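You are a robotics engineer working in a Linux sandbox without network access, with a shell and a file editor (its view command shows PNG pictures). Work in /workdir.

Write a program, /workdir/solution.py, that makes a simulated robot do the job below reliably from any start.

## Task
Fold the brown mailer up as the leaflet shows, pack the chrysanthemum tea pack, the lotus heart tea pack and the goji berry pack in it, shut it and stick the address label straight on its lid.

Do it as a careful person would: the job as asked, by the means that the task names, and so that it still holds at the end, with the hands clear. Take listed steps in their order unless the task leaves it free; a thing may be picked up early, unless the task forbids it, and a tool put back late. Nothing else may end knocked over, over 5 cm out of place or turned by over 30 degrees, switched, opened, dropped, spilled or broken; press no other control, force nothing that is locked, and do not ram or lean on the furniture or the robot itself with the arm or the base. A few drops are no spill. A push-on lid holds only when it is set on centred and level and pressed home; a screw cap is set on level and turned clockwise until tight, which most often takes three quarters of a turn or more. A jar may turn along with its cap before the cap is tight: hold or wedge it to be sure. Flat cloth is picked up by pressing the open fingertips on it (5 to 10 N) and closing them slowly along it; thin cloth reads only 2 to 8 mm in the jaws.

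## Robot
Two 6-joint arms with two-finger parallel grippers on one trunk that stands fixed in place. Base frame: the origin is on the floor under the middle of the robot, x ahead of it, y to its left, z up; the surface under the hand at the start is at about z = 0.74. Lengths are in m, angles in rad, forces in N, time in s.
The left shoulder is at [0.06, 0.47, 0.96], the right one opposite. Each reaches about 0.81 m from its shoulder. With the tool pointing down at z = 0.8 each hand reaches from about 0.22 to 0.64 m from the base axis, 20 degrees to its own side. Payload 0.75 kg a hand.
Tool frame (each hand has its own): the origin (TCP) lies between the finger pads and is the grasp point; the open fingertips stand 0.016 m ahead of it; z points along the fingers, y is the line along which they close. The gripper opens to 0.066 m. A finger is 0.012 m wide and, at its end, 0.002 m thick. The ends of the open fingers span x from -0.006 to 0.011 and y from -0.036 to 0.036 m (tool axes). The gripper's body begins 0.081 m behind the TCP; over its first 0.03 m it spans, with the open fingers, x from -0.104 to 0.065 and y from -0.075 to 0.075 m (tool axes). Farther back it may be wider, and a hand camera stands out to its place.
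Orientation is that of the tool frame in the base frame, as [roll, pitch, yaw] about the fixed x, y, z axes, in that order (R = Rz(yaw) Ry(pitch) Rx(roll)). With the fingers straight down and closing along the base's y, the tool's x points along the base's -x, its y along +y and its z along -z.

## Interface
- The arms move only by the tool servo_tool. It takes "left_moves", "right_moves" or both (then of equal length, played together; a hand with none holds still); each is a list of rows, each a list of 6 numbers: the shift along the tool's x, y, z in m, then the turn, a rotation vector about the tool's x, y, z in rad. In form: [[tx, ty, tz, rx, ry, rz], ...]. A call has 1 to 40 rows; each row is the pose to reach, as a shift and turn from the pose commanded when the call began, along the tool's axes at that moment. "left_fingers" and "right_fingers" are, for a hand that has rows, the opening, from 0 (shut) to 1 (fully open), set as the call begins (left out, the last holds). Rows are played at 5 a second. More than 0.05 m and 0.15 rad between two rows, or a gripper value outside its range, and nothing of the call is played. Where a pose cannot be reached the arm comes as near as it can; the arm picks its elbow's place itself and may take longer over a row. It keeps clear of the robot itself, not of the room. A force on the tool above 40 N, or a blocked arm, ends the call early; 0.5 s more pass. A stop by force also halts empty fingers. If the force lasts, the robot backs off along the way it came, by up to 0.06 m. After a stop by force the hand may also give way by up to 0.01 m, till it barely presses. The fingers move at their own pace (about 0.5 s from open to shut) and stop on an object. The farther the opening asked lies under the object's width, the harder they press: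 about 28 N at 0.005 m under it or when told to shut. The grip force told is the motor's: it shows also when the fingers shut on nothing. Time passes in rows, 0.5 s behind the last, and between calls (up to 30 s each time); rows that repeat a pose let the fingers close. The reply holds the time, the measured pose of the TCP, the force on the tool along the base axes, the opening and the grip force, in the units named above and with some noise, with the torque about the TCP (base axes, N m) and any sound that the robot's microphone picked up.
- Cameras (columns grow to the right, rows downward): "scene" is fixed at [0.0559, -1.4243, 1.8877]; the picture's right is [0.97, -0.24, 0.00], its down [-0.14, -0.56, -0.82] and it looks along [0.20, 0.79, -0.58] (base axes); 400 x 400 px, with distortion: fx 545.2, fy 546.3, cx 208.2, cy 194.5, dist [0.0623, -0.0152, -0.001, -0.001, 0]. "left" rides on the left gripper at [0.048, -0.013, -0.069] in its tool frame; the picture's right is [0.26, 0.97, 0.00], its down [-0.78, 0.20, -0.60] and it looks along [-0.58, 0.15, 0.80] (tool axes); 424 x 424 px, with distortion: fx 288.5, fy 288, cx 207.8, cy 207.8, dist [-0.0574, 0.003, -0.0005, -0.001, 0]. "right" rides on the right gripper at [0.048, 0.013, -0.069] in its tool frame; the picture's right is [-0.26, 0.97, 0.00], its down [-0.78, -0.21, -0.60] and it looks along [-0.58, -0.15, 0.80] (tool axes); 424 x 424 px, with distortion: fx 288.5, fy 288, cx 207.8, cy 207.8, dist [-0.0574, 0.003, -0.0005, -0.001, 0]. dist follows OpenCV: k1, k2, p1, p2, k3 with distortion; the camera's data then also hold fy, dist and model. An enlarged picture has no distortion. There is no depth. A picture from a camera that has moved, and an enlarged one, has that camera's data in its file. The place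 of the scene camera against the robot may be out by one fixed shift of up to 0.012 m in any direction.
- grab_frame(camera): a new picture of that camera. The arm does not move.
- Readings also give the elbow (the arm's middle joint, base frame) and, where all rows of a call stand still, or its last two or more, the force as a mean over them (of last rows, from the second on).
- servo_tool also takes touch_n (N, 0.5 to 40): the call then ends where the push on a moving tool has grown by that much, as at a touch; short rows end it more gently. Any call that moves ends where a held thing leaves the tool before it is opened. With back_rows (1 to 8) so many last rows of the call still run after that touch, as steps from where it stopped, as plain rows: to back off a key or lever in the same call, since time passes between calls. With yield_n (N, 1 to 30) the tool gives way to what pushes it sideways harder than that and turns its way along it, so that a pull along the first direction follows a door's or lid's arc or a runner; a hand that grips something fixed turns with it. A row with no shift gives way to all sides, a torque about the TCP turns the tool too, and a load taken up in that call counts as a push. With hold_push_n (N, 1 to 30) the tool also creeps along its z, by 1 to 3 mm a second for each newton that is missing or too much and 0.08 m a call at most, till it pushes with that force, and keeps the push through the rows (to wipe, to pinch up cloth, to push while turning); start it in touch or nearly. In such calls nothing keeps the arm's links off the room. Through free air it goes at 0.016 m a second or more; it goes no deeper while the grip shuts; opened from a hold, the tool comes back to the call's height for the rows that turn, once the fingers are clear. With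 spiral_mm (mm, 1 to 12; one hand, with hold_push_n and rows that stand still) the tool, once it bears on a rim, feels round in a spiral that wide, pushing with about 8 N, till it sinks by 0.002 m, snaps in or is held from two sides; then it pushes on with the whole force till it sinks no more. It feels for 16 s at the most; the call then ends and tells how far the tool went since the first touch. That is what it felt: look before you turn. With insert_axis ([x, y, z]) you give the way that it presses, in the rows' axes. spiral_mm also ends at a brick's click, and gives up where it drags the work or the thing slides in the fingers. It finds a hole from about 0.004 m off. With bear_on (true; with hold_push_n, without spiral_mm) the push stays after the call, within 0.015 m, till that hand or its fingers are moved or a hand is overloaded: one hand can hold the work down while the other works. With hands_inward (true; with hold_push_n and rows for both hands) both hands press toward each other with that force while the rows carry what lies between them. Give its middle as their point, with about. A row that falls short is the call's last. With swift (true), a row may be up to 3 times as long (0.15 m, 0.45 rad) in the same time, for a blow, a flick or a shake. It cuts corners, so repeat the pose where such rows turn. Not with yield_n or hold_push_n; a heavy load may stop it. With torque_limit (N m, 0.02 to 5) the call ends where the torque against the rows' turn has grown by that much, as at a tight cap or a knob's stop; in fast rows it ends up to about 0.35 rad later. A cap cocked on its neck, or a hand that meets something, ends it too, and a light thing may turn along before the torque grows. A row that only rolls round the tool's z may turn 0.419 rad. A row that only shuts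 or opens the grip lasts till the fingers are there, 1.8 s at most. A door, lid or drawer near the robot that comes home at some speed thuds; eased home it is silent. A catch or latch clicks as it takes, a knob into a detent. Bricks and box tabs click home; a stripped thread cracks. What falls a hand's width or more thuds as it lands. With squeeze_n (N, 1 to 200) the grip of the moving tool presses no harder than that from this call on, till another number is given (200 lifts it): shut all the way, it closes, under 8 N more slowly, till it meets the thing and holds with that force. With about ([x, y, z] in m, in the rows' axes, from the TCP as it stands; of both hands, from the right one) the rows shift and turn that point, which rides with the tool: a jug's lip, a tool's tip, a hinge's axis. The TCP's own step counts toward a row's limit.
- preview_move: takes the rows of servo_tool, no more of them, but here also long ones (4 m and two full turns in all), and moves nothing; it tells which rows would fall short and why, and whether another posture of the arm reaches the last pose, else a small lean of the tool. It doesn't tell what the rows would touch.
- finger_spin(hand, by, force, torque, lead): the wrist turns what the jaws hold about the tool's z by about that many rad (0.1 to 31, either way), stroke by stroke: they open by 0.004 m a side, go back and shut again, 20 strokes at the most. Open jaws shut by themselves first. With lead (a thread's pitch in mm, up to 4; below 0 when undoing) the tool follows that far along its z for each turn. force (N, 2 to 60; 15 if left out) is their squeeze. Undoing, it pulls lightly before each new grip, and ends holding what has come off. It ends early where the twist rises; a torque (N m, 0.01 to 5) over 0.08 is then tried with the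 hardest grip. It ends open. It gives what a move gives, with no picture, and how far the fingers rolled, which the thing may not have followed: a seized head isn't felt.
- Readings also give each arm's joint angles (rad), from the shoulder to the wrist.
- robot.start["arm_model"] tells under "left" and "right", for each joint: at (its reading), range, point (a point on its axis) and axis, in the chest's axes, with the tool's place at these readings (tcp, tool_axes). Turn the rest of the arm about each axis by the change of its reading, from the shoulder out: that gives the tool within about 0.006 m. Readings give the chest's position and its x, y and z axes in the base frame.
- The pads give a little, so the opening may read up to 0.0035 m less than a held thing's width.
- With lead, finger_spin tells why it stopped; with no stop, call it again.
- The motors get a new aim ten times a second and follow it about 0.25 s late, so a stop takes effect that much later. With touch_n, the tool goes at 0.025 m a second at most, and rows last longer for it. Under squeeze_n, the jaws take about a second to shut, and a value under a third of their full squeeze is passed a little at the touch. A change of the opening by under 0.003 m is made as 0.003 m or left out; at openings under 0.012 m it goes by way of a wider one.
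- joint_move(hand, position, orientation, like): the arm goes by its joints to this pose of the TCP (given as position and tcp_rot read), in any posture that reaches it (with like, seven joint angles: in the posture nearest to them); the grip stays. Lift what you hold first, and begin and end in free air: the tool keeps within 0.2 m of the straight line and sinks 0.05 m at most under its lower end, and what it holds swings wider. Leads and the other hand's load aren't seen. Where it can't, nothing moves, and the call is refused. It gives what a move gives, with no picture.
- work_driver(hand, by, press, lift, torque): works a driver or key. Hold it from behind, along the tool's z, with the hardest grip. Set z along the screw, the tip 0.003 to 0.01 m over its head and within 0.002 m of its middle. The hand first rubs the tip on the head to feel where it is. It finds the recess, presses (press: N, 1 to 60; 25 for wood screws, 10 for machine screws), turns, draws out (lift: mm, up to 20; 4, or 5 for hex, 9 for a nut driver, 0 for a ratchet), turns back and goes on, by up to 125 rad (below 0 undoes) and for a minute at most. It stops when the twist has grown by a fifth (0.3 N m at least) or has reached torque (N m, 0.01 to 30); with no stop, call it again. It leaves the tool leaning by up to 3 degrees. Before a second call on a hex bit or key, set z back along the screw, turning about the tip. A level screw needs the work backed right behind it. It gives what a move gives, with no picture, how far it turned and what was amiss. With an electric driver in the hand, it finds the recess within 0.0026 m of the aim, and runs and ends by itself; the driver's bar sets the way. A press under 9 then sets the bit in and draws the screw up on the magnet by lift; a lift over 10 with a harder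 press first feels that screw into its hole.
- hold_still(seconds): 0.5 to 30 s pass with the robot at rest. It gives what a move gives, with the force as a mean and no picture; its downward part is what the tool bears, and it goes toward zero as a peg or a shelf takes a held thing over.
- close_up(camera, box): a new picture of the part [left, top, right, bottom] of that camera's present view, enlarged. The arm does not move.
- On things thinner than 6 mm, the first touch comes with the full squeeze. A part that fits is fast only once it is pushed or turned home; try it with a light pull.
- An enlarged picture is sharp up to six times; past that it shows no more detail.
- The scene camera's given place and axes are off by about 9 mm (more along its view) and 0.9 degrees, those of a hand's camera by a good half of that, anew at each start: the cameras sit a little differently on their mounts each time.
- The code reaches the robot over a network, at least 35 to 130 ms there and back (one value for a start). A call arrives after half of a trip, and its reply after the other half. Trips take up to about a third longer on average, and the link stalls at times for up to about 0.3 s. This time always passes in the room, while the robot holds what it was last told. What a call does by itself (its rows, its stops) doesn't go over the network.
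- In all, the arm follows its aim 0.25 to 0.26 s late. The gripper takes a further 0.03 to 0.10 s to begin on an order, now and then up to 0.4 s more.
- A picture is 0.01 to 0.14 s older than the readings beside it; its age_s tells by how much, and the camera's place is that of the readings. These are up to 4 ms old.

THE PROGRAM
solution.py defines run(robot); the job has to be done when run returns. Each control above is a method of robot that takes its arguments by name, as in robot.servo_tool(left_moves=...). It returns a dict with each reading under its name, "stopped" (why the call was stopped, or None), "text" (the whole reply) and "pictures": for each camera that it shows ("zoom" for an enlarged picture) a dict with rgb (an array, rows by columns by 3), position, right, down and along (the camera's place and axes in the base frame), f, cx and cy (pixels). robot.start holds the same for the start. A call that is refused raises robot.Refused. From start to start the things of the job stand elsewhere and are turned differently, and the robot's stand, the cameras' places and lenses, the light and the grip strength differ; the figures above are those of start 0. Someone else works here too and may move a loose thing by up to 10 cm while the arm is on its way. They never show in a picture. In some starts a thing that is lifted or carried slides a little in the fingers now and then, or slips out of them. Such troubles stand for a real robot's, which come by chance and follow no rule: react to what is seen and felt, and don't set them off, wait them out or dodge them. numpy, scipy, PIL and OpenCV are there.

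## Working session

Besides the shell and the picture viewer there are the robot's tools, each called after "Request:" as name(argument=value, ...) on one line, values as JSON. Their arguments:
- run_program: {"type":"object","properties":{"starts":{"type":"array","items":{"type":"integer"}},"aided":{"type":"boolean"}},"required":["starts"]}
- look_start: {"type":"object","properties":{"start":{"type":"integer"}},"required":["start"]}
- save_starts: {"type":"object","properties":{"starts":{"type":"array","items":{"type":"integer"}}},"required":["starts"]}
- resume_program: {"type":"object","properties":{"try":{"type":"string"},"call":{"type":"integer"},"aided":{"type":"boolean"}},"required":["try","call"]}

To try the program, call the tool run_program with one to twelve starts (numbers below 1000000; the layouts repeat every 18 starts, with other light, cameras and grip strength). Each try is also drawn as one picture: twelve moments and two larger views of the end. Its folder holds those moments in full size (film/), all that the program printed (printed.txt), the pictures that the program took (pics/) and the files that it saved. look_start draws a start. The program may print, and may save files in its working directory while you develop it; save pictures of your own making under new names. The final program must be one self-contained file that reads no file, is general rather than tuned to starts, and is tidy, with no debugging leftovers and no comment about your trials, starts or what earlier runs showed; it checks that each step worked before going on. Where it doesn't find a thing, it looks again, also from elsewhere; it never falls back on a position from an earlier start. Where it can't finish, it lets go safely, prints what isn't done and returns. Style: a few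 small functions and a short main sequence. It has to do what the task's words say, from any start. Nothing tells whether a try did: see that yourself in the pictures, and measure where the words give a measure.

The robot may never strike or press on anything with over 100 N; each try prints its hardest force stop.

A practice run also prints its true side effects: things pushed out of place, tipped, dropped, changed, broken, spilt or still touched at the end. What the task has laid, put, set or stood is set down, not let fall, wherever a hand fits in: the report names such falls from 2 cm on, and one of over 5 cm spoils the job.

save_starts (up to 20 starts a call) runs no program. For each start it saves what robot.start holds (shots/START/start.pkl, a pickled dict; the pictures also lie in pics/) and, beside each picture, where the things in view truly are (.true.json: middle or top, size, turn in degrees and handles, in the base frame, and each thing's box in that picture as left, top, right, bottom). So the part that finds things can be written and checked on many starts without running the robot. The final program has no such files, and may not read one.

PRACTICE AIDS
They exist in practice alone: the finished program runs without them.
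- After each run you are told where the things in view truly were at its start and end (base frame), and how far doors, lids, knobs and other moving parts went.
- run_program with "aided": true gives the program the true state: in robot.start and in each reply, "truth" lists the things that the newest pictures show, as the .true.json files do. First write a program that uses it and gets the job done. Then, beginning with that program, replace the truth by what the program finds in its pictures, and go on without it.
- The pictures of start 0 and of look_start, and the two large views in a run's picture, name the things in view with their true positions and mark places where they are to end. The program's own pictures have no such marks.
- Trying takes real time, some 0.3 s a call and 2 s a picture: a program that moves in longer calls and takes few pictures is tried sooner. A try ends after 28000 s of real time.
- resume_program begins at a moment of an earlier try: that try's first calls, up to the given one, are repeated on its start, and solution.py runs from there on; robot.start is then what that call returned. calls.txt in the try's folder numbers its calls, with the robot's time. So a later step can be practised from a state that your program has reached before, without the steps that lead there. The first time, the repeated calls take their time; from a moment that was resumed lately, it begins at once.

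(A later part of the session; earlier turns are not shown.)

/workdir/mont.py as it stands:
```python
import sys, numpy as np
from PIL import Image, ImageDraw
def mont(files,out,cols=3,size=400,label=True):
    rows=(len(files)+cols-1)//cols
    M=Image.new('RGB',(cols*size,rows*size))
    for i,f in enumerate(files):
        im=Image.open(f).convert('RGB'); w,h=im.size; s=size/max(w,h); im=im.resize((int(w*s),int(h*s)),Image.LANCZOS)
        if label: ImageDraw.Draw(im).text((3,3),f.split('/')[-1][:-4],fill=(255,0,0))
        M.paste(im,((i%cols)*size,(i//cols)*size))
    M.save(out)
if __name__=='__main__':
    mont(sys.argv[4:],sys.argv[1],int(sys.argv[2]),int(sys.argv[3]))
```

```bash
cd /workdir; cat runs/009*/log.txt; python3 -c "
import pickle,numpy as np,glob
R=pickle.load(open(glob.glob('runs/009*/R.pkl')[0],'rb')); n=len(R)//2
for a,b in zip(R[:n],R[n:]): print(a[0],'|',' | '.join(' '.join('%d'%round(v) for v in r[1][h]) for r in (a,b) for h in ['left','right']))
"
```

```text
0 | -2 -10 -10 -24 18 23 | -4 4 -10 -32 22 37 | 2 23 -3 1 1 5 | -3 -12 14 6 6 -4
5 | 1 -5 -10 -21 19 21 | -3 3 -10 -23 21 27 | 2 24 -4 1 4 5 | -1 -3 3 4 17 0
10 | 3 4 -10 -15 20 22 | 0 3 -9 -20 22 27 | 7 23 -4 2 4 9 | 4 -2 4 5 14 5
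15 | 4 6 -10 -8 21 22 | 2 3 -11 -13 24 29 | 7 24 -11 2 19 9 | 4 9 -12 12 22 5
20 | 5 12 -11 2 20 17 | 6 3 -13 -12 24 34 | 7 23 -15 2 21 9 | 9 15 -19 10 28 12
25 | 8 16 -15 4 21 16 | 9 5 -18 -10 25 36 | 11 24 -20 1 22 14 | 12 16 -21 11 29 14
30 | 10 21 -21 8 24 17 | 13 6 -19 -10 24 39 | 11 23 -26 10 27 12 | 14 22 -23 17 29 15
35 | 16 26 -25 8 25 23 | 13 13 -22 5 27 31 | 15 23 -30 11 30 12 | 14 26 -25 17 30 16
40 | 16 33 -31 13 30 25 | 18 19 -30 3 27 39 | 18 29 -38 14 38 20 | 17 33 -34 22 31 14
40 | 16 32 -30 16 29 23 | 19 19 -31 3 27 40 | 18 30 -39 14 39 18 | 17 34 -35 22 32 15
40 | 16 33 -31 16 29 24 | 19 19 -31 3 26 39 | 18 30 -40 14 40 19 | 17 34 -36 22 32 15
35 | 16 32 -31 -1 30 33 | 19 19 -32 4 27 38 | 16 29 -38 16 36 16 | 17 34 -36 22 32 15
30 | 16 32 -31 -1 30 33 | 16 19 -32 0 32 39 | 16 30 -40 15 35 16 | 17 35 -39 17 38 17
25 | 15 32 -31 -1 30 29 | 15 20 -32 -4 32 39 | 13 30 -39 13 34 15 | 13 35 -38 17 38 13
20 | 9 33 -32 -1 30 25 | 9 21 -32 -6 31 39 | 9 30 -32 10 24 12 | 11 34 -37 17 31 10
15 | 9 32 -18 3 15 9 | 8 20 -26 -8 27 32 | 6 30 -29 10 25 11 | 10 34 -32 9 31 11
10 | 7 33 -19 1 15 12 | 3 19 -26 -14 25 34 | 5 30 -27 5 25 6 | 9 34 -31 9 31 9
5 | 4 33 -14 0 17 7 | 2 11 -17 -21 24 32 | 2 28 -23 3 25 2 | 8 33 -20 2 22 11
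0 | 0 30 -7 -1 14 2 | 0 10 -13 -16 20 28 | 0 20 -11 -2 17 1 | 3 33 -21 2 23 6
-5 | -1 27 -7 -22 15 15 | -3 4 -5 -21 16 23 | -4 18 -9 -2 17 -2 | 0 33 -19 2 23 3
-10 | -4 20 -1 -19 11 11 | -7 -2 1 -19 14 21 | -3 13 -7 -9 16 2 | -2 23 -2 -2 14 0
-15 | -6 13 7 -20 6 6 | -9 -5 0 -30 15 26 | -4 11 -4 -9 15 0 | -5 24 -2 -2 14 -1
-20 | -8 9 14 -17 3 -1 | -14 -14 13 -25 11 6 | -4 3 1 -16 13 -1 | -6 20 0 -7 12 -2
-25 | -13 7 15 -19 6 -6 | -15 -19 16 -30 5 12 | -10 -4 10 -16 12 -7 | -8 16 0 -11 13 -2
-30 | -13 -1 26 -22 -6 -4 | -15 -25 19 -37 3 13 | -15 -12 20 -16 1 -14 | -13 9 4 -11 12 -8
-35 | -16 -6 29 -23 -7 -3 | -15 -28 21 -39 2 15 | -16 -12 20 -16 1 -15 | -15 1 15 -14 10 -18
-40 | -16 -11 31 -37 -6 0 | -22 -33 26 -48 2 12 | -18 -21 30 -22 -6 -16 | -19 -5 22 -13 9 -22
-40 | -16 -11 31 -37 -6 0 | -23 -35 31 -40 -1 7 | -18 -23 31 -23 -6 -15 | -19 -5 23 -13 9 -22
-40 | -16 -12 32 -37 -7 0 | -24 -36 33 -41 0 7 | -18 -23 31 -23 -6 -15 | -19 -6 24 -13 9 -22
-35 | -16 -12 33 -35 -10 -2 | -24 -36 33 -40 0 7 | -18 -24 32 -23 -6 -15 | -19 -6 24 -13 6 -23
-30 | -16 -12 32 -26 -9 -4 | -22 -37 33 -40 -1 12 | -18 -24 30 -20 1 -15 | -19 -6 23 -13 4 -21
-25 | -12 -12 31 -29 -8 5 | -20 -37 32 -32 0 13 | -14 -24 27 -22 0 -12 | -18 -7 23 -11 5 -20
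-20 | -11 -13 28 -29 0 7 | -16 -38 33 -26 -1 8 | -11 -24 21 -21 4 -9 | -13 -7 23 -12 5 -17
-15 | -8 -13 24 -30 0 12 | -11 -35 19 -31 3 23 | -11 -23 19 -10 3 -8 | -12 -6 17 -10 8 -10
-10 | -7 -13 18 -22 1 10 | -9 -34 16 -32 3 26 | -6 -22 18 -11 3 -3 | -11 -7 14 -1 8 -9
-5 | -5 -11 10 -18 7 11 | -9 -31 14 -18 6 18 | -5 -13 4 -6 13 -4 | -7 -8 11 -1 8 -9
0 | -2 -9 9 -18 7 14 | -8 -20 7 -21 16 20 | -2 -11 4 -6 12 -2 | -4 -2 -1 2 18 -6
5 | -2 1 3 -6 9 9 | -6 -16 2 -21 16 24 | -2 -2 -1 -1 11 0 | -2 1 -3 2 17 -3
10 | 1 3 0 -4 9 8 | 2 -15 0 -24 16 29 | 0 -2 -3 -1 13 5 | 2 2 -4 3 18 0
12 | 3 7 -10 -14 20 26 | 2 -10 -1 -6 15 23 | 2 0 -5 -1 13 6 | 3 7 -9 9 18 1
14 | 3 7 -10 -14 21 27 | 2 -8 -5 -13 16 25 | 1 3 -10 4 20 7 | 2 13 -16 11 26 1
16 | 7 9 -10 -14 20 29 | 5 -6 -9 -13 18 31 | 6 7 -12 2 22 8 | 2 14 -19 11 28 2
18 | 7 9 -10 -11 18 28 | 6 -6 -10 -14 18 33 | 6 7 -14 2 23 8 | 6 17 -24 11 29 6
20 | 7 13 -13 -11 21 27 | 6 -2 -16 -14 24 40 | 6 8 -15 2 23 8 | 6 17 -25 11 29 6
22 | 12 14 -14 -11 20 29 | 11 1 -18 -16 25 44 | 10 10 -17 2 23 12 | 7 18 -25 10 29 7
24 | 11 17 -19 -9 22 31 | 12 1 -19 -17 25 46 | 9 16 -21 6 25 11 | 7 21 -24 17 28 6
26 | 12 17 -19 -5 26 31 | 11 4 -21 -14 25 43 | 9 17 -23 6 26 12 | 10 22 -24 16 27 7
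-20 | -8 18 -1 -22 7 8 | -8 -13 5 -33 12 25 | -2 5 5 -14 10 0 | -8 20 -1 -3 16 -7
-20 | -8 17 1 -21 6 6 | -9 -15 5 -37 12 27 | -3 3 7 -15 8 0 | -9 18 1 -4 15 -8
20 | 5 17 -10 2 13 8 | 2 -1 -14 -16 23 34 | 7 10 -11 3 21 6 | 4 18 -18 14 24 0
20 | 6 17 -11 1 14 10 | 2 -1 -14 -11 23 33 | 8 11 -13 3 22 7 | 4 19 -21 15 26 0
-20 | -7 14 7 -14 5 0 | -8 -13 8 -29 9 20 | -8 5 6 -9 12 -12 | -9 16 8 -3 10 -11
-21 | -9 12 9 -18 3 -1 | -8 -14 9 -31 7 21 | -9 1 11 -12 7 -10 | -10 14 7 -4 11 -11
-22 | -10 12 9 -18 3 -2 | -9 -14 10 -31 7 20 | -9 1 11 -12 7 -10 | -11 14 7 -4 11 -12
-23 | -11 7 12 -16 3 -4 | -9 -14 9 -32 9 22 | -10 -1 11 -13 7 -8 | -11 11 13 -9 6 -11
-24 | -13 7 12 -16 4 -6 | -13 -16 12 -30 8 13 | -10 -2 12 -13 7 -9 | -11 11 12 -9 6 -11
-25 | -13 7 11 -17 5 -5 | -15 -17 13 -30 9 11 | -13 -3 13 -12 6 -11 | -11 11 12 -9 7 -11
-26 | -14 7 11 -25 5 2 | -15 -17 14 -30 9 10 | -12 -6 13 -14 8 -10 | -11 11 12 -9 7 -11
```

```bash
cd /workdir; ls; ls runs; cat dev/core.py
```

```text
__pycache__
dev
geo.py
last.sh
mk.sh
mont.py
pics
runs
shots
solution.py
start0
002_start4
003_start4
004_start3
005_start16
006_start3
007_start3
007_start5
008_start3
009_start3
import numpy as np, cv2
from scipy.spatial.transform import Rotation as Ro
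SIDE={'left':1,'right':-1}
OTHER={'left':'right','right':'left'}
inv=np.linalg.inv; norm=np.linalg.norm; rad=np.radians; deg=np.degrees
def Rz(a): c,s=np.cos(a),np.sin(a); return np.array([[c,-s,0],[s,c,0],[0,0,1.]])
def Ry(a): c,s=np.cos(a),np.sin(a); return np.array([[c,0,s],[0,1,0],[-s,0,c]])
def Rx(a): c,s=np.cos(a),np.sin(a); return np.array([[1,0,0],[0,c,-s],[0,s,c]])
def T(R=np.eye(3),p=(0,0,0)):
    M=np.eye(4); M[:3,:3]=R; M[:3,3]=p; return M
def expT(x): return T(cv2.Rodrigues(np.array(x[3:],float))[0],x[:3])
def logT(M): return np.r_[M[:3,3],Ro.from_matrix(M[:3,:3]).as_rotvec()]
def app(M,P): return np.asarray(P)@M[:3,:3].T+M[:3,3]
def unit(v): v=np.array(v,float); return v/norm(v)
def tool(z,x):
    z=unit(z); x=np.array(x,float); x=unit(x-z*(x@z)); return np.column_stack([x,np.cross(z,x),z])
def elev(az,el): return np.array([np.cos(rad(az))*np.cos(rad(el)),np.sin(rad(az))*np.cos(rad(el)),-np.sin(rad(el))])
def interp(A,B,ds=0.02,da=0.12,n=None):
    rv=logT(inv(A)@B)[3:]; d=B[:3,3]-A[:3,3]
    if n is None: n=max(1,int(np.ceil(max(norm(d)/ds,norm(rv)/da))))
    return [T(A[:3,:3]@cv2.Rodrigues(rv*k/n)[0],A[:3,3]+d*k/n) for k in range(1,n+1)]
LIM=np.array([[-3.054,3.054],[-1.815,1.2217],[0.035,3.1067],[-3.054,3.054],[-1.8326,2.199],[-3.054,3.054]])
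def chain(hand,q):
    s=-SIDE[hand]; B=Rz(s*q[0]); sh=np.array([0.06,-s*0.47,0.96]); el=sh+B@Ry(q[1])@[0.0595,0,0.3]; F=B@Ry(q[1]+q[2]); w=el+F@[0,0,0.3]
    R=F@Rz(s*q[3])@Ry(q[4])@Rz(s*q[5])
    return T(R,w+0.1998*R[:,2]),sh,el,w
def fk(hand,q): return chain(hand,q)[0]
def ik(hand,M,near=None):
    s=-SIDE[hand]; R=M[:3,:3]; w=M[:3,3]-0.1998*R[:,2]-[0.06,-s*0.47,0.96]
    a=np.arctan2(w[1],w[0]); L=np.hypot(0.0595,0.3); b=np.arctan2(0.0595,0.3); c=(w@w-L*L-0.09)/(2*L*0.3)
    if abs(c)>1: return None
    e=np.arccos(c); q1=np.arctan2(np.hypot(w[0],w[1]),w[2])-np.arctan2(0.3*np.sin(e),L+0.3*np.cos(e))-b
    W=(Rz(a)@Ry(q1+e+b)).T@R
    Q=[np.array([s*a,q1,e+b,s*np.arctan2(g*W[1,2],g*W[0,2]),g*np.arccos(np.clip(W[2,2],-1,1)),s*np.arctan2(g*W[2,1],-g*W[2,0])]) for g in (1,-1)]
    if near is None: return Q[0]
    return min((near+(q-near+np.pi)%(2*np.pi)-np.pi for q in Q),key=lambda q:np.abs(q-near).sum())
def okq(q,m=0.05): return q is not None and (q>LIM[:,0]+m).all() and (q<LIM[:,1]-m).all()
def gravity(h,q):
    M,sh,el,w=chain(h,q); d=Rz(-SIDE[h]*q[0])[:,0]
    return 9.81*((0.6*(el-sh)+0.75*((el+w)/2-sh)+0.9*(w+0.1*M[:3,2]-sh))@d)
def friction(h,q):
    g=gravity(h,q); return np.array([2.5,6+1.5*g,9,2,3.5,3.5])/1000,np.array([0,2.6*g-10,0,0,0,0])/1000
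class Unreachable(Exception): pass
DOWN=tool([0,0,-1],[-1,0,0])
class Rig:
    def __init__(s,robot):
        s.robot=robot; s.last=robot.start
        s.off={h:np.zeros(6) for h in SIDE}; s.mount={}; s.bias={h:np.zeros(6) for h in SIDE}; s.way={h:np.zeros(6) for h in SIDE}
        s.cmd={h:T(DOWN,s.read(h)[:3,3]) for h in SIDE}; s.aim={h:s.readq(h) for h in SIDE}
    def call(s,name,**k):
        r=getattr(s.robot,name)(**k)
        if 'left_position' in r: s.last=r
        return r
    def read(s,h): return T(Ro.from_euler('xyz',s.last[h+'_tcp_rot']).as_matrix(),s.last[h+'_position'])
    def readq(s,h):
        q=np.delete(s.last[h+'_joint angles'],2); p=ik(h,s.read(h),q)
        return p if p is not None and np.abs(p-q).max()<0.02 else q
    def q(s,h): return s.readq(h)+s.off[h]
    def pose(s,h): return fk(h,s.q(h))
    def goal(s,h): return fk(h,s.aim[h]+s.off[h])
    def joints(s,h,poses):
        q=s.aim[h]+s.off[h]; out=[]
        for M in poses:
            q=ik(h,M,q)
            if q is None or not okq(q-s.off[h],0.0): raise Unreachable(f'{h} {M[:3,3]} {q}')
            out.append(q)
        return out
    def playq(s,paths,**k):
        n=max(map(len,paths.values())); cmds={}; aims={}
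        for h,p in paths.items():
            cmds[h]=[]; aims[h]=[]; a=s.aim[h]; way=s.way[h]
            for q in list(p)+[p[-1]]*(n-len(p)):
                q=q-s.off[h]; way=np.clip(way+(q-a)/0.003,-1,1); a=q; F,sag=friction(h,q)
                cmds[h].append(fk(h,q+F*way-sag+s.bias[h])); aims[h].append((a,way))
        rows=[]; at=dict(s.cmd)
        for i in range(n):
            m=max(len(interp(at[h],cmds[h][i],0.048,0.145)) for h in paths); parts={h:interp(at[h],cmds[h][i],n=m) for h in paths}
            rows+=[(i,{h:parts[h][j] for h in paths}) for j in range(m)]; at=rows[-1][1]
        for i in range(0,len(rows),40):
            part=rows[i:i+40]
            r=s.call('servo_tool',**k,**{h+'_moves':[logT(inv(s.cmd[h])@c[h]).tolist() for _,c in part] for h in paths})
            for h in paths: s.cmd[h]=part[-1][1][h]; s.aim[h],s.way[h]=aims[h][part[-1][0]]
            if r['stopped']:
                s.say('STOP',r['stopped'])
                for h in paths: s.cmd[h]=s.read(h); s.aim[h]=s.readq(h); s.bias[h]=np.zeros(6); s.way[h]=np.zeros(6)
                return False
        return True
    def line(s,h,goals,ds=0.025,da=0.12):
        A=s.goal(h); out=[]
        for B in goals if isinstance(goals,list) else [goals]: out+=interp(A,B,ds,da); A=B
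        return s.joints(h,out)
    def swing(s,h,goals,ds=0.04,da=0.135):
        qa=s.aim[h]+s.off[h]; out=[]
        for G in goals if isinstance(goals,list) else [goals]:
            qb=ik(h,G) if G.ndim==2 else G
            if not okq(qb,0.0): raise Unreachable(f'{h} {G} {qb}')
            Q=np.linspace(qa,qb,41); P=[fk(h,q) for q in Q]; cost=np.cumsum([0]+[max(norm(d[:3])/ds,norm(d[3:])/da) for d in (logT(inv(a)@b) for a,b in zip(P,P[1:]))])
            n=max(1,int(np.ceil(cost[-1]))); out+=[qa+(qb-qa)*t for t in np.interp(np.arange(1,n+1)/n*cost[-1],cost,np.linspace(0,1,41))]; qa=qb
        return out
    def go(s,ds=0.025,da=0.12,**k): return s.playq({h:s.line(h,k.pop(h),ds,da) for h in SIDE if h in k},**k)
    def fly(s,**k): return s.playq({h:s.swing(h,k.pop(h)) for h in SIDE if h in k},**k)
    def grip(s,n=2,**k): return s.playq({h:[s.aim[h]+s.off[h]]*n for h in k},**{h+'_fingers':w for h,w in k.items()})
    def trim(s,*hands,n=3,tol=0.0012):
        for i in range(n):
            todo=[h for h in hands if norm(s.pose(h)[:3,3]-s.goal(h)[:3,3])>tol]
            if not todo: break
            for h in todo:
                e=s.aim[h]-s.readq(h); F,_=friction(h,s.aim[h]); s.bias[h]=s.bias[h]+e*(np.abs(e)>0.001)
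                back=(e*s.way[h]<0)&(np.abs(e)>0.004); s.way[h]=np.where(back,-s.way[h],s.way[h]); s.bias[h]-=back*e*0.0
            s.playq({h:[s.aim[h]+s.off[h]] for h in todo})
    def pic(s,cam): return s.call('grab_frame',camera=cam)['pictures'][cam]
    def say(s,*a): pass
# ---- vision
def camT(c): return T(Ro.from_matrix(np.column_stack([c['right'],c['down'],c['along']])).as_matrix(),c['position'])
def proj(c,Pc):
    x=Pc[...,0]/Pc[...,2]; y=Pc[...,1]/Pc[...,2]
    if 'dist' in c:
        k1,k2,p1,p2,k3=c['dist']; r=np.minimum(x*x+y*y,2.); g=1+k1*r+k2*r*r+k3*r**3
        x,y=x*g+2*p1*x*y+p2*(r+2*x*x),y*g+p1*(r+2*y*y)+2*p2*x*y
    return np.stack([c['cx']+c['f']*x,c['cy']+c.get('fy',c['f'])*y],-1)
HALF=[(-113,0),(-115,6.5),(-119,10),(-124,11),(-124,95),(-122,96),(-120.3,124.3),(-106,150),(-66.5,150),(-62.6,146),None,
 (-60.4,152),(-60.4,163.4),None,(-56.3,165),(-53.3,233.5),(-43,233.5),None,(-19.3,233.5),(19.3,233.5),None,(43,233.5),(53.3,233.5),(56.3,165),None,(60.4,163.4),(60.4,152),None,
 (62.6,146),(66.5,150),(106,150),(120.3,124.3),(121.7,102),None,(128.2,96.5),(131.7,105),(138,114),(148,124.3),(162,135),(174.6,142.8),(211.7,142.8),(232,87.6),None,(240,82.5),(275,82.5),(282.3,81),(290.4,75.8),(295,69),(297.3,60),(297.3,0),None,
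 (18.5,89.2),(43.5,89.2),(43.5,94.2),(18.5,94.2),(18.5,89.2),None,(-43.5,89.2),(-18.5,89.2),(-18.5,94.2),(-43.5,94.2),(-43.5,89.2)]
def outline(step=4):
    P=[];N=[];K=[]
    for i,(a,b) in enumerate(zip(HALF,HALF[1:])):
        if a is None or b is None: continue
        a=np.array(a,float);b=np.array(b,float);L=np.linalg.norm(b-a);n=max(1,int(L/step)); d=(b-a)/L
        for t in (np.arange(n)+.5)/n:
            for s in (1,-1):
                p=a+t*(b-a); P.append([p[0]/1000,s*p[1]/1000,0.003]); N.append([-d[1],s*d[0],0]); K.append(i>=len(HALF)-11)
    return np.array(P),np.array(N),np.array(K)
OP,ON,OK=outline()
def samp(im,p): p=p.astype(np.float32); return cv2.remap(im,p[...,0],p[...,1],cv2.INTER_LINEAR,borderMode=cv2.BORDER_REPLICATE)
def feat(c):
    f=c['rgb'].astype(np.float32); return f[...,0]*0.7+f[...,1]*0.3-f[...,2], f.max(2)
def fitcam(c,CB,sig=(0.01,)*3+(0.06,)*3,coarse=40,mask=None):
    F,V=feat(c); F=cv2.GaussianBlur(F,(0,0),0.7); H,W=F.shape; CB0=CB.copy(); sig=np.array(sig)
    def pts(CB):
        Pc=app(CB,OP); p=proj(c,Pc); t=proj(c,app(CB,OP+1e-4*np.cross(ON,[0,0,1])))-p; n=np.stack([-t[:,1],t[:,0]],1); n/=np.linalg.norm(n,axis=1)[:,None]+1e-12
        n*=np.sign(((proj(c,app(CB,OP+1e-4*ON))-p)*n).sum(1))[:,None]
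        ok=(Pc[:,2]>0.03)&(np.abs(Pc[:,:2]/Pc[:,2:]).max(1)<1)&(p>3).all(1)&(p<W-4).all(1)
        return p,n,ok
    if coarse:
        G=cv2.GaussianBlur(F,(0,0),2.5); gx=cv2.Sobel(G,-1,1,0)/8; gy=cv2.Sobel(G,-1,0,1)/8; g=np.hypot(gx,gy); k=(cv2.erode(V,np.ones((9,9)))>25)/(g+2); gx*=k;gy*=k
        best=(-1,)
        d=np.stack(np.meshgrid(np.arange(-coarse,coarse+1,2),np.arange(-coarse,coarse+1,2)),-1).reshape(-1,2)
        for rz in np.arange(-0.09,0.091,0.03):
            M=T(Rz(rz))@CB; p,n,ok=pts(M); ok&=~OK
            if ok.sum()<10: continue
            q=p[ok][None]+d[:,None]; s=-(samp(gx,q)*n[ok,0]+samp(gy,q)*n[ok,1]).sum(1); i=s.argmax()
            if s[i]>best[0]: best=(s[i],T(Ry(d[i,0]/c['f']*0.85)@Rx(-d[i,1]/c['f']*0.85))@M)
        if best[0]>0: CB=best[1]
    for rng in [12,10,8,6,4,3,3,2.5,2.5]:
        p,n,ok=pts(CB)
        if rng>4: ok&=~OK
        if ok.sum()<10: return None
        s=np.arange(-rng-1,rng+1.01,0.5); q=p[ok,None]+n[ok,None]*s[None,:,None]; f=samp(F,q); g=f[:,:-4]-f[:,4:]; s=s[2:-2]
        i=np.clip((g*np.exp(-0.3*(s/rng)**2)).argmax(1),1,len(s)-2); r=np.arange(len(i)); a,b_,d=g[r,i-1],g[r,i],g[r,i+1]
        off=s[i]+0.25*np.clip((a-d)/(a-2*b_+d-1e-6),-2,2); e=p[ok]+n[ok]*off[:,None]
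        w=np.clip((b_-5)/10,0,1)*(samp(V,(e+n[ok]*7)[None])[0]>35)
        for it in range(2):
            p0=proj(c,app(CB,OP[ok])); res=((e-p0)*n[ok]).sum(1)
            J=np.stack([((proj(c,app(expT(1e-5*np.eye(6)[k])@CB,OP[ok]))-p0)*n[ok]).sum(1)/1e-5 for k in range(6)],1)
            ww=w/(1+(res/(rng/5))**2)**2/1.0**2; x0=logT(CB@inv(CB0)); A=J.T@(J*ww[:,None])+np.diag(1/sig**2)
            CB=expT(np.linalg.solve(A,J.T@(ww*res)-x0/sig**2))@CB
    good=(w>0.5)&(np.abs(res)<1)
    return dict(CB=CB,n=int(good.sum()),of=int((w>0.5).sum()),rms=np.sqrt(np.mean(res[good]**2)),info=A,P=OP[ok][good],e=e[good],nn=n[ok][good])

def finger_edges(w):
    out=[]; t=np.linspace(0.12,0.9,10)[:,None]
    for s in (1,-1):
        A=np.array([0.008,s*(w/2+0.002),0.0155]); Ai=np.array([0.008,s*w/2,0.0155]); Bi=np.array([-0.0018,s*w/2,0.0155]); mid=np.array([0.003,s*(w/2+0.003),0])
        out+=[(a+t*(b-a),mid) for a,b in [(A,A+0.035*np.array([0.198,s*0.442,-1])),(Ai,Bi),(Bi,Bi+0.04*np.array([-0.364,s*0.101,-1]))]]
    return out
def fit_fingers(pics,X,w):
    """camera mount from the outline of the open fingers; returns mount and information"""
    c=pics[0]; V=cv2.GaussianBlur(np.mean([p['rgb'].mean(2) for p in pics],0).astype(np.float32),(0,0),0.7); E=finger_edges(w); P=np.vstack([e for e,m in E]); x=np.zeros(6)
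    prior=np.diag(1/np.array([.005]*3+[.012]*3)**2); at=lambda x,P:proj(c,app(inv(X@expT(x)),P))
    for rng in [45,30,20,12,6,4,3]:
        p=at(x,P); N=[]
        for e,m in E:
            a=at(x,e); d=a[-1]-a[0]; n=unit([-d[1],d[0]]); N+=[n*np.sign(n@(a[0]-at(x,m)))]*len(e)
        N=np.array(N); s=np.arange(-rng,rng+.1,.25); f=samp(V,p[:,None]+N[:,None]*s[None,:,None]); g=(f[:,8:]-f[:,:-8])*(f[:,:-8]<90)
        off=s[4:-4][g.argmax(1)]; w=(g.max(1)>15)&(p>3).all(1)&(p<V.shape[0]-4).all(1)
        J=np.stack([((at(x+1e-5*d,P)-p)*N).sum(1)/1e-5 for d in np.eye(6)],1); dx=np.zeros(6)
        for it in range(5):
            ww=w/(1+((off-J@dx)/(rng/5))**2)/(1+rng/5)**2; A=J.T@(J*ww[:,None]); dx=np.linalg.solve(A+prior,J.T@(ww*off)-prior@x)
        x=x+dx
    return X@expT(x),A
def nominal_mount(h):
    s=SIDE[h]; return T(Ro.from_matrix([[0.256*s,-0.7758,-0.5767],[0.9667,0.2055*s,0.1525*s],[0,-0.5966,0.8026]]).as_matrix(),[0.0478,-0.0127*s,-0.0696])
def planar(x): return T(Rz(x[2]),[x[0],x[1],0])
def solve_calibration(views,fingers,B0):
    sig=np.r_[.05,.05,.2,np.tile([.015,.005,.008,.025,.04,.02,.005,.005,.005,.012,.012,.012],2)]; x=np.zeros(27); at={'left':3,'right':15}
    def errors(x):
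        out=[]
        for h,q,f in views:
            o=at[h]; out.append(logT(inv(fk(h,q+x[o:o+6])@nominal_mount(h)@expT(x[o+6:o+12]))@B0@planar(x)@inv(f['CB'])))
        return out+[logT(inv(fingers[h][0])@nominal_mount(h)@expT(x[at[h]+6:at[h]+12])) for h in SIDE]
    W=[inv(inv(f['info'])*0.3+np.diag([2e-7]*3+[2e-6]*3)) for h,q,f in views]+[fingers[h][1] for h in SIDE]
    for it in range(7):
        e=np.array(errors(x))
        if it<3: J=np.stack([(np.array(errors(x+1e-5*d))-e)/1e-5 for d in np.eye(27)],2)
        A=np.diag(1/sig**2); g=-x/sig**2; chi=[a@w@a for a,w in zip(e,W)]
        for a,j,w,c in zip(e,J,W,chi): w=w/(1+c/15*(it>1)); A+=j.T@w@j; g-=j.T@w@a
        x+=np.linalg.solve(A,g)
    return B0@planar(x),{h:x[at[h]:at[h]+6] for h in SIDE},{h:nominal_mount(h)@expT(x[at[h]+6:at[h]+12]) for h in SIDE},np.array(chi)
LOOKS=[((0.30,-0.14,1.02),150,68,180),((0.34,-0.17,0.91),140,45,180),((0.38,-0.17,0.91),160,45,270),((0.29,-0.29,0.89),90,48,240),((0.35,-0.13,0.93),80,80,210),((0.33,-0.15,0.92),350,52,330)]
def mirror(M,h): 
    if h=='right': return M
    S=np.diag([1.,-1,1,1]); return S@M@S
def calibrate(g,B0):
    views=[]; pics={h:[] for h in SIDE}
    for p,az,el,a in LOOKS:
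        M=T(tool(elev(az,el),elev(a,0)),p); g.fly(left=mirror(M,'left'),right=M,left_fingers=1,right_fingers=1); g.call('hold_still',seconds=0.5)
        for h in SIDE:
            c=g.pic(h); pics[h].append(c); f=fitcam(c,inv(camT(c))@B0)
            g.say('view',h,f and (f['n'],f['of']))
            if f and f['n']>60 and f['n']>0.85*f['of']: views.append((h,g.readq(h),f))
    fingers={h:fit_fingers(pics[h],nominal_mount(h),g.last[h+'_width']) for h in SIDE}
    B,g.off,g.mount,chi=solve_calibration(views,fingers,B0); g.say('calib',chi.round(0),g.off,logT(inv(B0)@B))
    return B
```

```bash
cd /workdir; cat dev/dev.py; cat mk.sh last.sh; ls dev; ls start0/pics
```

```text
# ---- development harness
import pickle, os, traceback
np.set_printoptions(precision=3,suppress=True,linewidth=220)
class Dev(Rig):
    KEEP=None
    def __init__(s,robot):
        s.f=open('log.txt','w'); s.log=[('start',{},robot.start)]; s.truth=robot.start.get('truth'); s.n0=0; s.marks={}
        super().__init__(robot); s.scene=robot.start['pictures'].get('scene'); s.fix=np.eye(4)
    def say(s,*a): print(*a,file=s.f,flush=True)
    def call(s,name,**k):
        r=super().call(name,**k)
        if 'truth' in r: s.truth=r['truth']
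        s.log.append((name,k,dict(r,state=s.last,pose={h:s.pose(h) for h in SIDE},goal={h:s.goal(h) for h in SIDE})))
        return r
    def n(s): return s.n0+len(s.log)-1
    def mark(s,name):
        s.call('hold_still',seconds=0.5); s.say('MARK',name,s.n(),'t',s.last['clock'])
        d={k:v for k,v in s.__dict__.items() if k not in('robot','f','log')}; d['n0']=s.n(); pickle.dump(d,open(f'mark_{name}.pkl','wb'))
    def resume(s,run,name):
        last=s.last; s.__dict__.update(pickle.load(open(f'/workdir/runs/{run}/mark_{name}.pkl','rb'))); s.last=last
    def thing(s,n):
        for t in s.truth or []:
            if t['name']==n: return t
    def tbox(s):
        m=s.thing('brown mailer'); return s.fix@T(Rz(rad(m['yaw']+90)),[m['centre'][0],m['centre'][1],0.74])
    def zoom(s,P,half,cam='scene'):
        c=s.scene; p=app(inv(camT(c)),P); u,v=proj(c,p); h=min(half*c['f']/p[2],199); u=np.clip(u,h,399-h); v=np.clip(v,h,399-h)
        return s.call('close_up',camera=cam,box=[u-h,v-h,u+h,v+h])['pictures']['zoom']
    def st(s,tag,*hands,tip=(0.003,0,0.0155)):
        m=s.thing('brown mailer'); ab=lambda n:''.join(w[0] for w in n.split()[2:]).upper(); o=f'{tag} #{s.n()}'
        B=s.tbox() if m else s.B
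        for h in hands: o+=f' {h[0]}{(app(inv(B)@s.pose(h),tip)*1000).round(1)} F{np.round(s.last[h+"_ft_force"]).astype(int)} w{s.last[h+"_width"]*1000:.1f}'
        if m: o+=f" box{(logT(inv(s.B)@B)[[0,1]]*1000).round().astype(int)}{deg(logT(inv(s.B)@B)[5]):.0f} t{m['tilt']} z{m['centre'][2]*1000-740:.0f} "+' '.join(f"{ab(t['name'])}={t['now']:.0f}" for t in sorted(s.truth,key=lambda t:t['name']) if 'now' in t and abs(t['now'])>0.6)
        if 'sound' in s.last['text']: o+=' SOUND '+[l for l in s.last['text'].split('\n') if 'sound' in l][0]
        s.say(o)
    def begin(s):
        B0=s.tbox(); s.B=calibrate(s,B0); s.fix=s.B@inv(B0); s.mark('cal')
def run(robot):
    g=Dev(robot)
    try: main(g)
    except Exception: g.say(traceback.format_exc())
    finally: pickle.dump(g.log,open('log.pkl','wb'))
def at(B,p,z,x,tip=(0.003,0,0.0155)):
    R=tool(z,x); return B@T(R,np.array(p)/1000-R@tip)
#!/bin/bash
cd /workdir; cat dev/core.py dev/dev.py "$@" > solution.py; python3 -m py_compile solution.py
#!/bin/bash
# last.sh [ncols size skip]: log + montage of the last run
cd /workdir; d=$(ls -d runs/* | tail -1); echo $d; grep -v "^view" $d/log.txt | cut -c1-230
f=$(ls $d/pics/*.png | grep -v "/000_" | tail -n ${3:-12}); [ -n "$f" ] && python3 mont.py pics/a.png ${1:-3} ${2:-400} $f
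an1.py
an10.py
an2.py
an3.py
an4.py
an5.py
an6.py
an7.py
an8.py
an9.py
core.py
dev.py
e1.py
e2.py
e3.py
e4.py
e5.py
e6.py
kin0.py
lib.py
sel.py
vis0.py
000_left.json
000_left.png
000_right.json
000_right.png
000_scene.json
000_scene.png
```

View /workdir/start0/pics/000_scene.png

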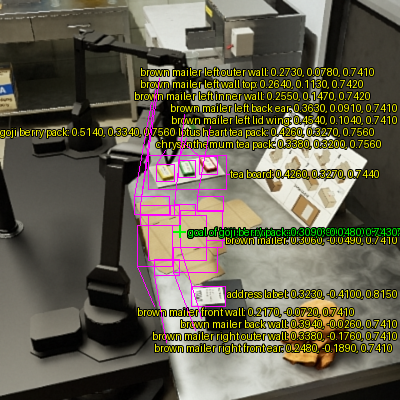

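```bash
cd /workdir; ls pics; cat dev/e5.py; cat dev/e6.py; cat runs/008_start3/log.txt | cut -c1-200; python3 -c "
import json
for t in json.load(open('shots/3/pics/000_scene.true.json')): print(t)
" | cut -c1-700
```

```text
a.png
m_left0.png
m_left1.png
m_right0.png
m_right1.png
m_scene0.png
m_scene1.png
rect.png
def main(g):
    g.begin(); B=g.B
    L=lambda p:at(B,p,elev(-90,60),[-1,0,0])
    R=lambda p,e=50:at(B,p,elev(90,e),[-1,0,0])
    g.fly(left=L([0,40,120]),right=R([0,-246,150]),left_fingers=0,right_fingers=0); g.st('fly','left','right')
    g.go(left=L([0,40,20]),right=R([0,-246,20])); g.st('low','left','right')
    g.trim('left','right'); g.st('trim','left','right')
    g.go(left=L([0,40,-5]),right=R([0,-246,0]),ds=0.006); g.st('down','left','right')
    g.pic('scene'); g.mark('down')
    for v in [-240,-236,-233,-230,-227]:
        g.go(right=R([0,v,0])); g.st(f'v{v}','right')
    g.pic('right'); g.zoom(app(B,[0,-0.2,0]),0.1)
    for z in [4,8,16,24]:
        g.go(right=R([0,-227+z*0.2,z])); g.st(f'z{z}','right')
    g.pic('right'); g.zoom(app(B,[0,-0.2,0]),0.1)
    for v,z in [(-200,25),(-170,30),(-140,35),(-120,40),(-105,40),(-95,40)]:
        g.go(right=R([0,v,z]),ds=0.01); g.st(f'v{v}','right')
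    g.zoom(app(B,[0,-0.1,0.05]),0.15)
    g.go(right=R([0,-200,80]),ds=0.02); g.st('back','right')
    g.call('hold_still',seconds=3); g.st('wait')
    g.zoom(app(B,[0,-0.1,0.05]),0.15)
def main(g):
    def raw(Q,n=1,**k):
        C={h:fk(h,Q[h]) for h in Q}; g.call('servo_tool',**k,**{h+'_moves':[logT(inv(g.cmd[h])@M).tolist() for M in interp(g.cmd[h],C[h],n=n)] for h in Q})
        g.cmd.update(C)
    R=[]
    for P in [dict(left=at(T(),[330,40,860],elev(-90,60),[-1,0,0]),right=at(T(),[310,-240,860],elev(90,50),[-1,0,0])),dict(right=at(T(),[450,-100,860],elev(90,80),[-1,0,0]),left=at(T(),[260,200,860],elev(-90,90),[-1,0,0]))]:
        g.fly(**P); q0={h:ik(h,g.cmd[h]) for h in SIDE}
        for d in list(range(0,45,5))+[40,40]+list(range(35,-41,-5))+[-40,-40]+list(range(-35,11,5))+[12,14,16,18,20,22,24,26,-20,-20,20,20,-20,-21,-22,-23,-24,-25,-26]:
            Q={h:q0[h]+d/1000*np.array([.5,1,-1,.5,.5,.5]) for h in SIDE}; raw(Q)
            R.append((d,{h:(g.readq(h)-q0[h])*1000 for h in SIDE},{h:g.last[h+'_ft_force'] for h in SIDE}))
    pickle.dump(R,open('R.pkl','wb'))
view left (295, 295)
view right (321, 321)
view left (256, 262)
view right (270, 274)
view left (227, 244)
view right (234, 234)
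view left (355, 372)
view right (334, 335)
view left (189, 189)
view right (201, 202)
view left (273, 284)
view right (325, 325)
calib [ 3.  2.  3.  9.  4.  1.  5.  4.  3.  2.  7. 12.  1.  1.] {'left': array([-0.007,  0.002, -0.005, -0.008,  0.004,  0.02 ]), 'right': array([ 0.006,  0.003, -0.   ,  0.02 , -0.061, -0.007])} [0.0
MARK cal 25 t 23.0
fly #26 l[ -2.1  42.9 117.8] F[-3  3  1] w0.0 r[  -2.3 -247.5  150.9] F[ 4  1 -2] w0.0 box[0 0]0 t0 z1 
low #27 l[-1.4 43.1 18.9] F[ 1 -2  2] w0.0 r[  -0.7 -246.9   23.7] F[-4  0  3] w0.0 box[0 0]0 t0 z1 
trim #30 l[ 1.6 40.7 19.7] F[-2  2  2] w0.0 r[  -4.8 -247.7   17.5] F[ 3  1 -1] w0.0 box[0 0]0 t0 z1 
down #31 l[ 1.5 40.2  3.6] F[-3  7 12] w0.0 r[  -7.9 -244.2    0.8] F[-9 -7 13] w0.0 box[ 1 -3]1 t0 z2 
MARK down 33 t 34.6
v-240 #34 r[  -7.6 -241.5    0.9] F[ -6 -20  21] w0.0 box[ 2 -4]1 t0 z1 
STOP stopped in row 1 (right hand): the force on the tool passed its limit at 42 N (the readings are from after the stop); the commanded pose is now the measured one
v-236 #35 r[  -5.6 -238.3    4. ] F[1 0 1] w0.0 box[ 2 -4]1 t0 z1 
STOP stopped in row 1 (right hand): the force on the tool passed its limit at 40 N (the readings are from after the stop); the commanded pose is now the measured one
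v-233 #36 r[  -6.2 -237.3    2. ] F[1 1 0] w0.0 box[ 2 -4]1 t0 z1 
v-230 #37 r[  -5.8 -232.8    2.1] F[ -6 -12  13] w0.0 box[ 3 -1]1 t0 z1 
v-227 #38 r[  -5.2 -232.8    2.6] F[ -6 -10  13] w0.2 box[4 3]1 t0 z1 
z4 #41 r[  -6.1 -231.5    3. ] F[ 2  0 -4] w0.0 box[4 4]1 t0 z1 
z8 #42 r[  -5.7 -230.8    6.9] F[ 2  0 -4] w0.0 box[4 5]1 t0 z1 
z16 #43 r[  -7.2 -228.4   14.3] F[ 3  1 -4] w0.0 box[4 5]1 t0 z1 
z24 #44 r[  -9.7 -228.8   21.4] F[ 4  1 -5] w0.0 box[4 5]1 t0 z1 
v-200 #47 r[  -7.8 -206.6   24.4] F[-4 -2  2] w0.0 box[4 5]1 t0 z1 
v-170 #48 r[  -7.3 -178.3   28.8] F[-3 -3  3] w0.0 box[4 5]1 t0 z1 
v-140 #49 r[  -8.3 -146.8   34.6] F[-3 -3  1] w0.0 box[4 5]1 t0 z1 
v-120 #50 r[  -7.6 -127.4   38.6] F[-4 -2  2] w0.0 box[4 5]1 t0 z1 
v-105 #51 r[  -6.4 -112.3   37.9] F[-3 -3  2] w0.0 box[4 5]1 t0 z1 
v-95 #52 r[  -6.7 -103.    37.2] F[-3 -4  1] w0.0 box[4 5]1 t0 z1 
back #54 r[  -7.8 -206.3   77.8] F[ 3  2 -4] w0.0 box[4 5]1 t0 z1 
wait #55 box[4 5]1 t0 z1 
time_s
things
```

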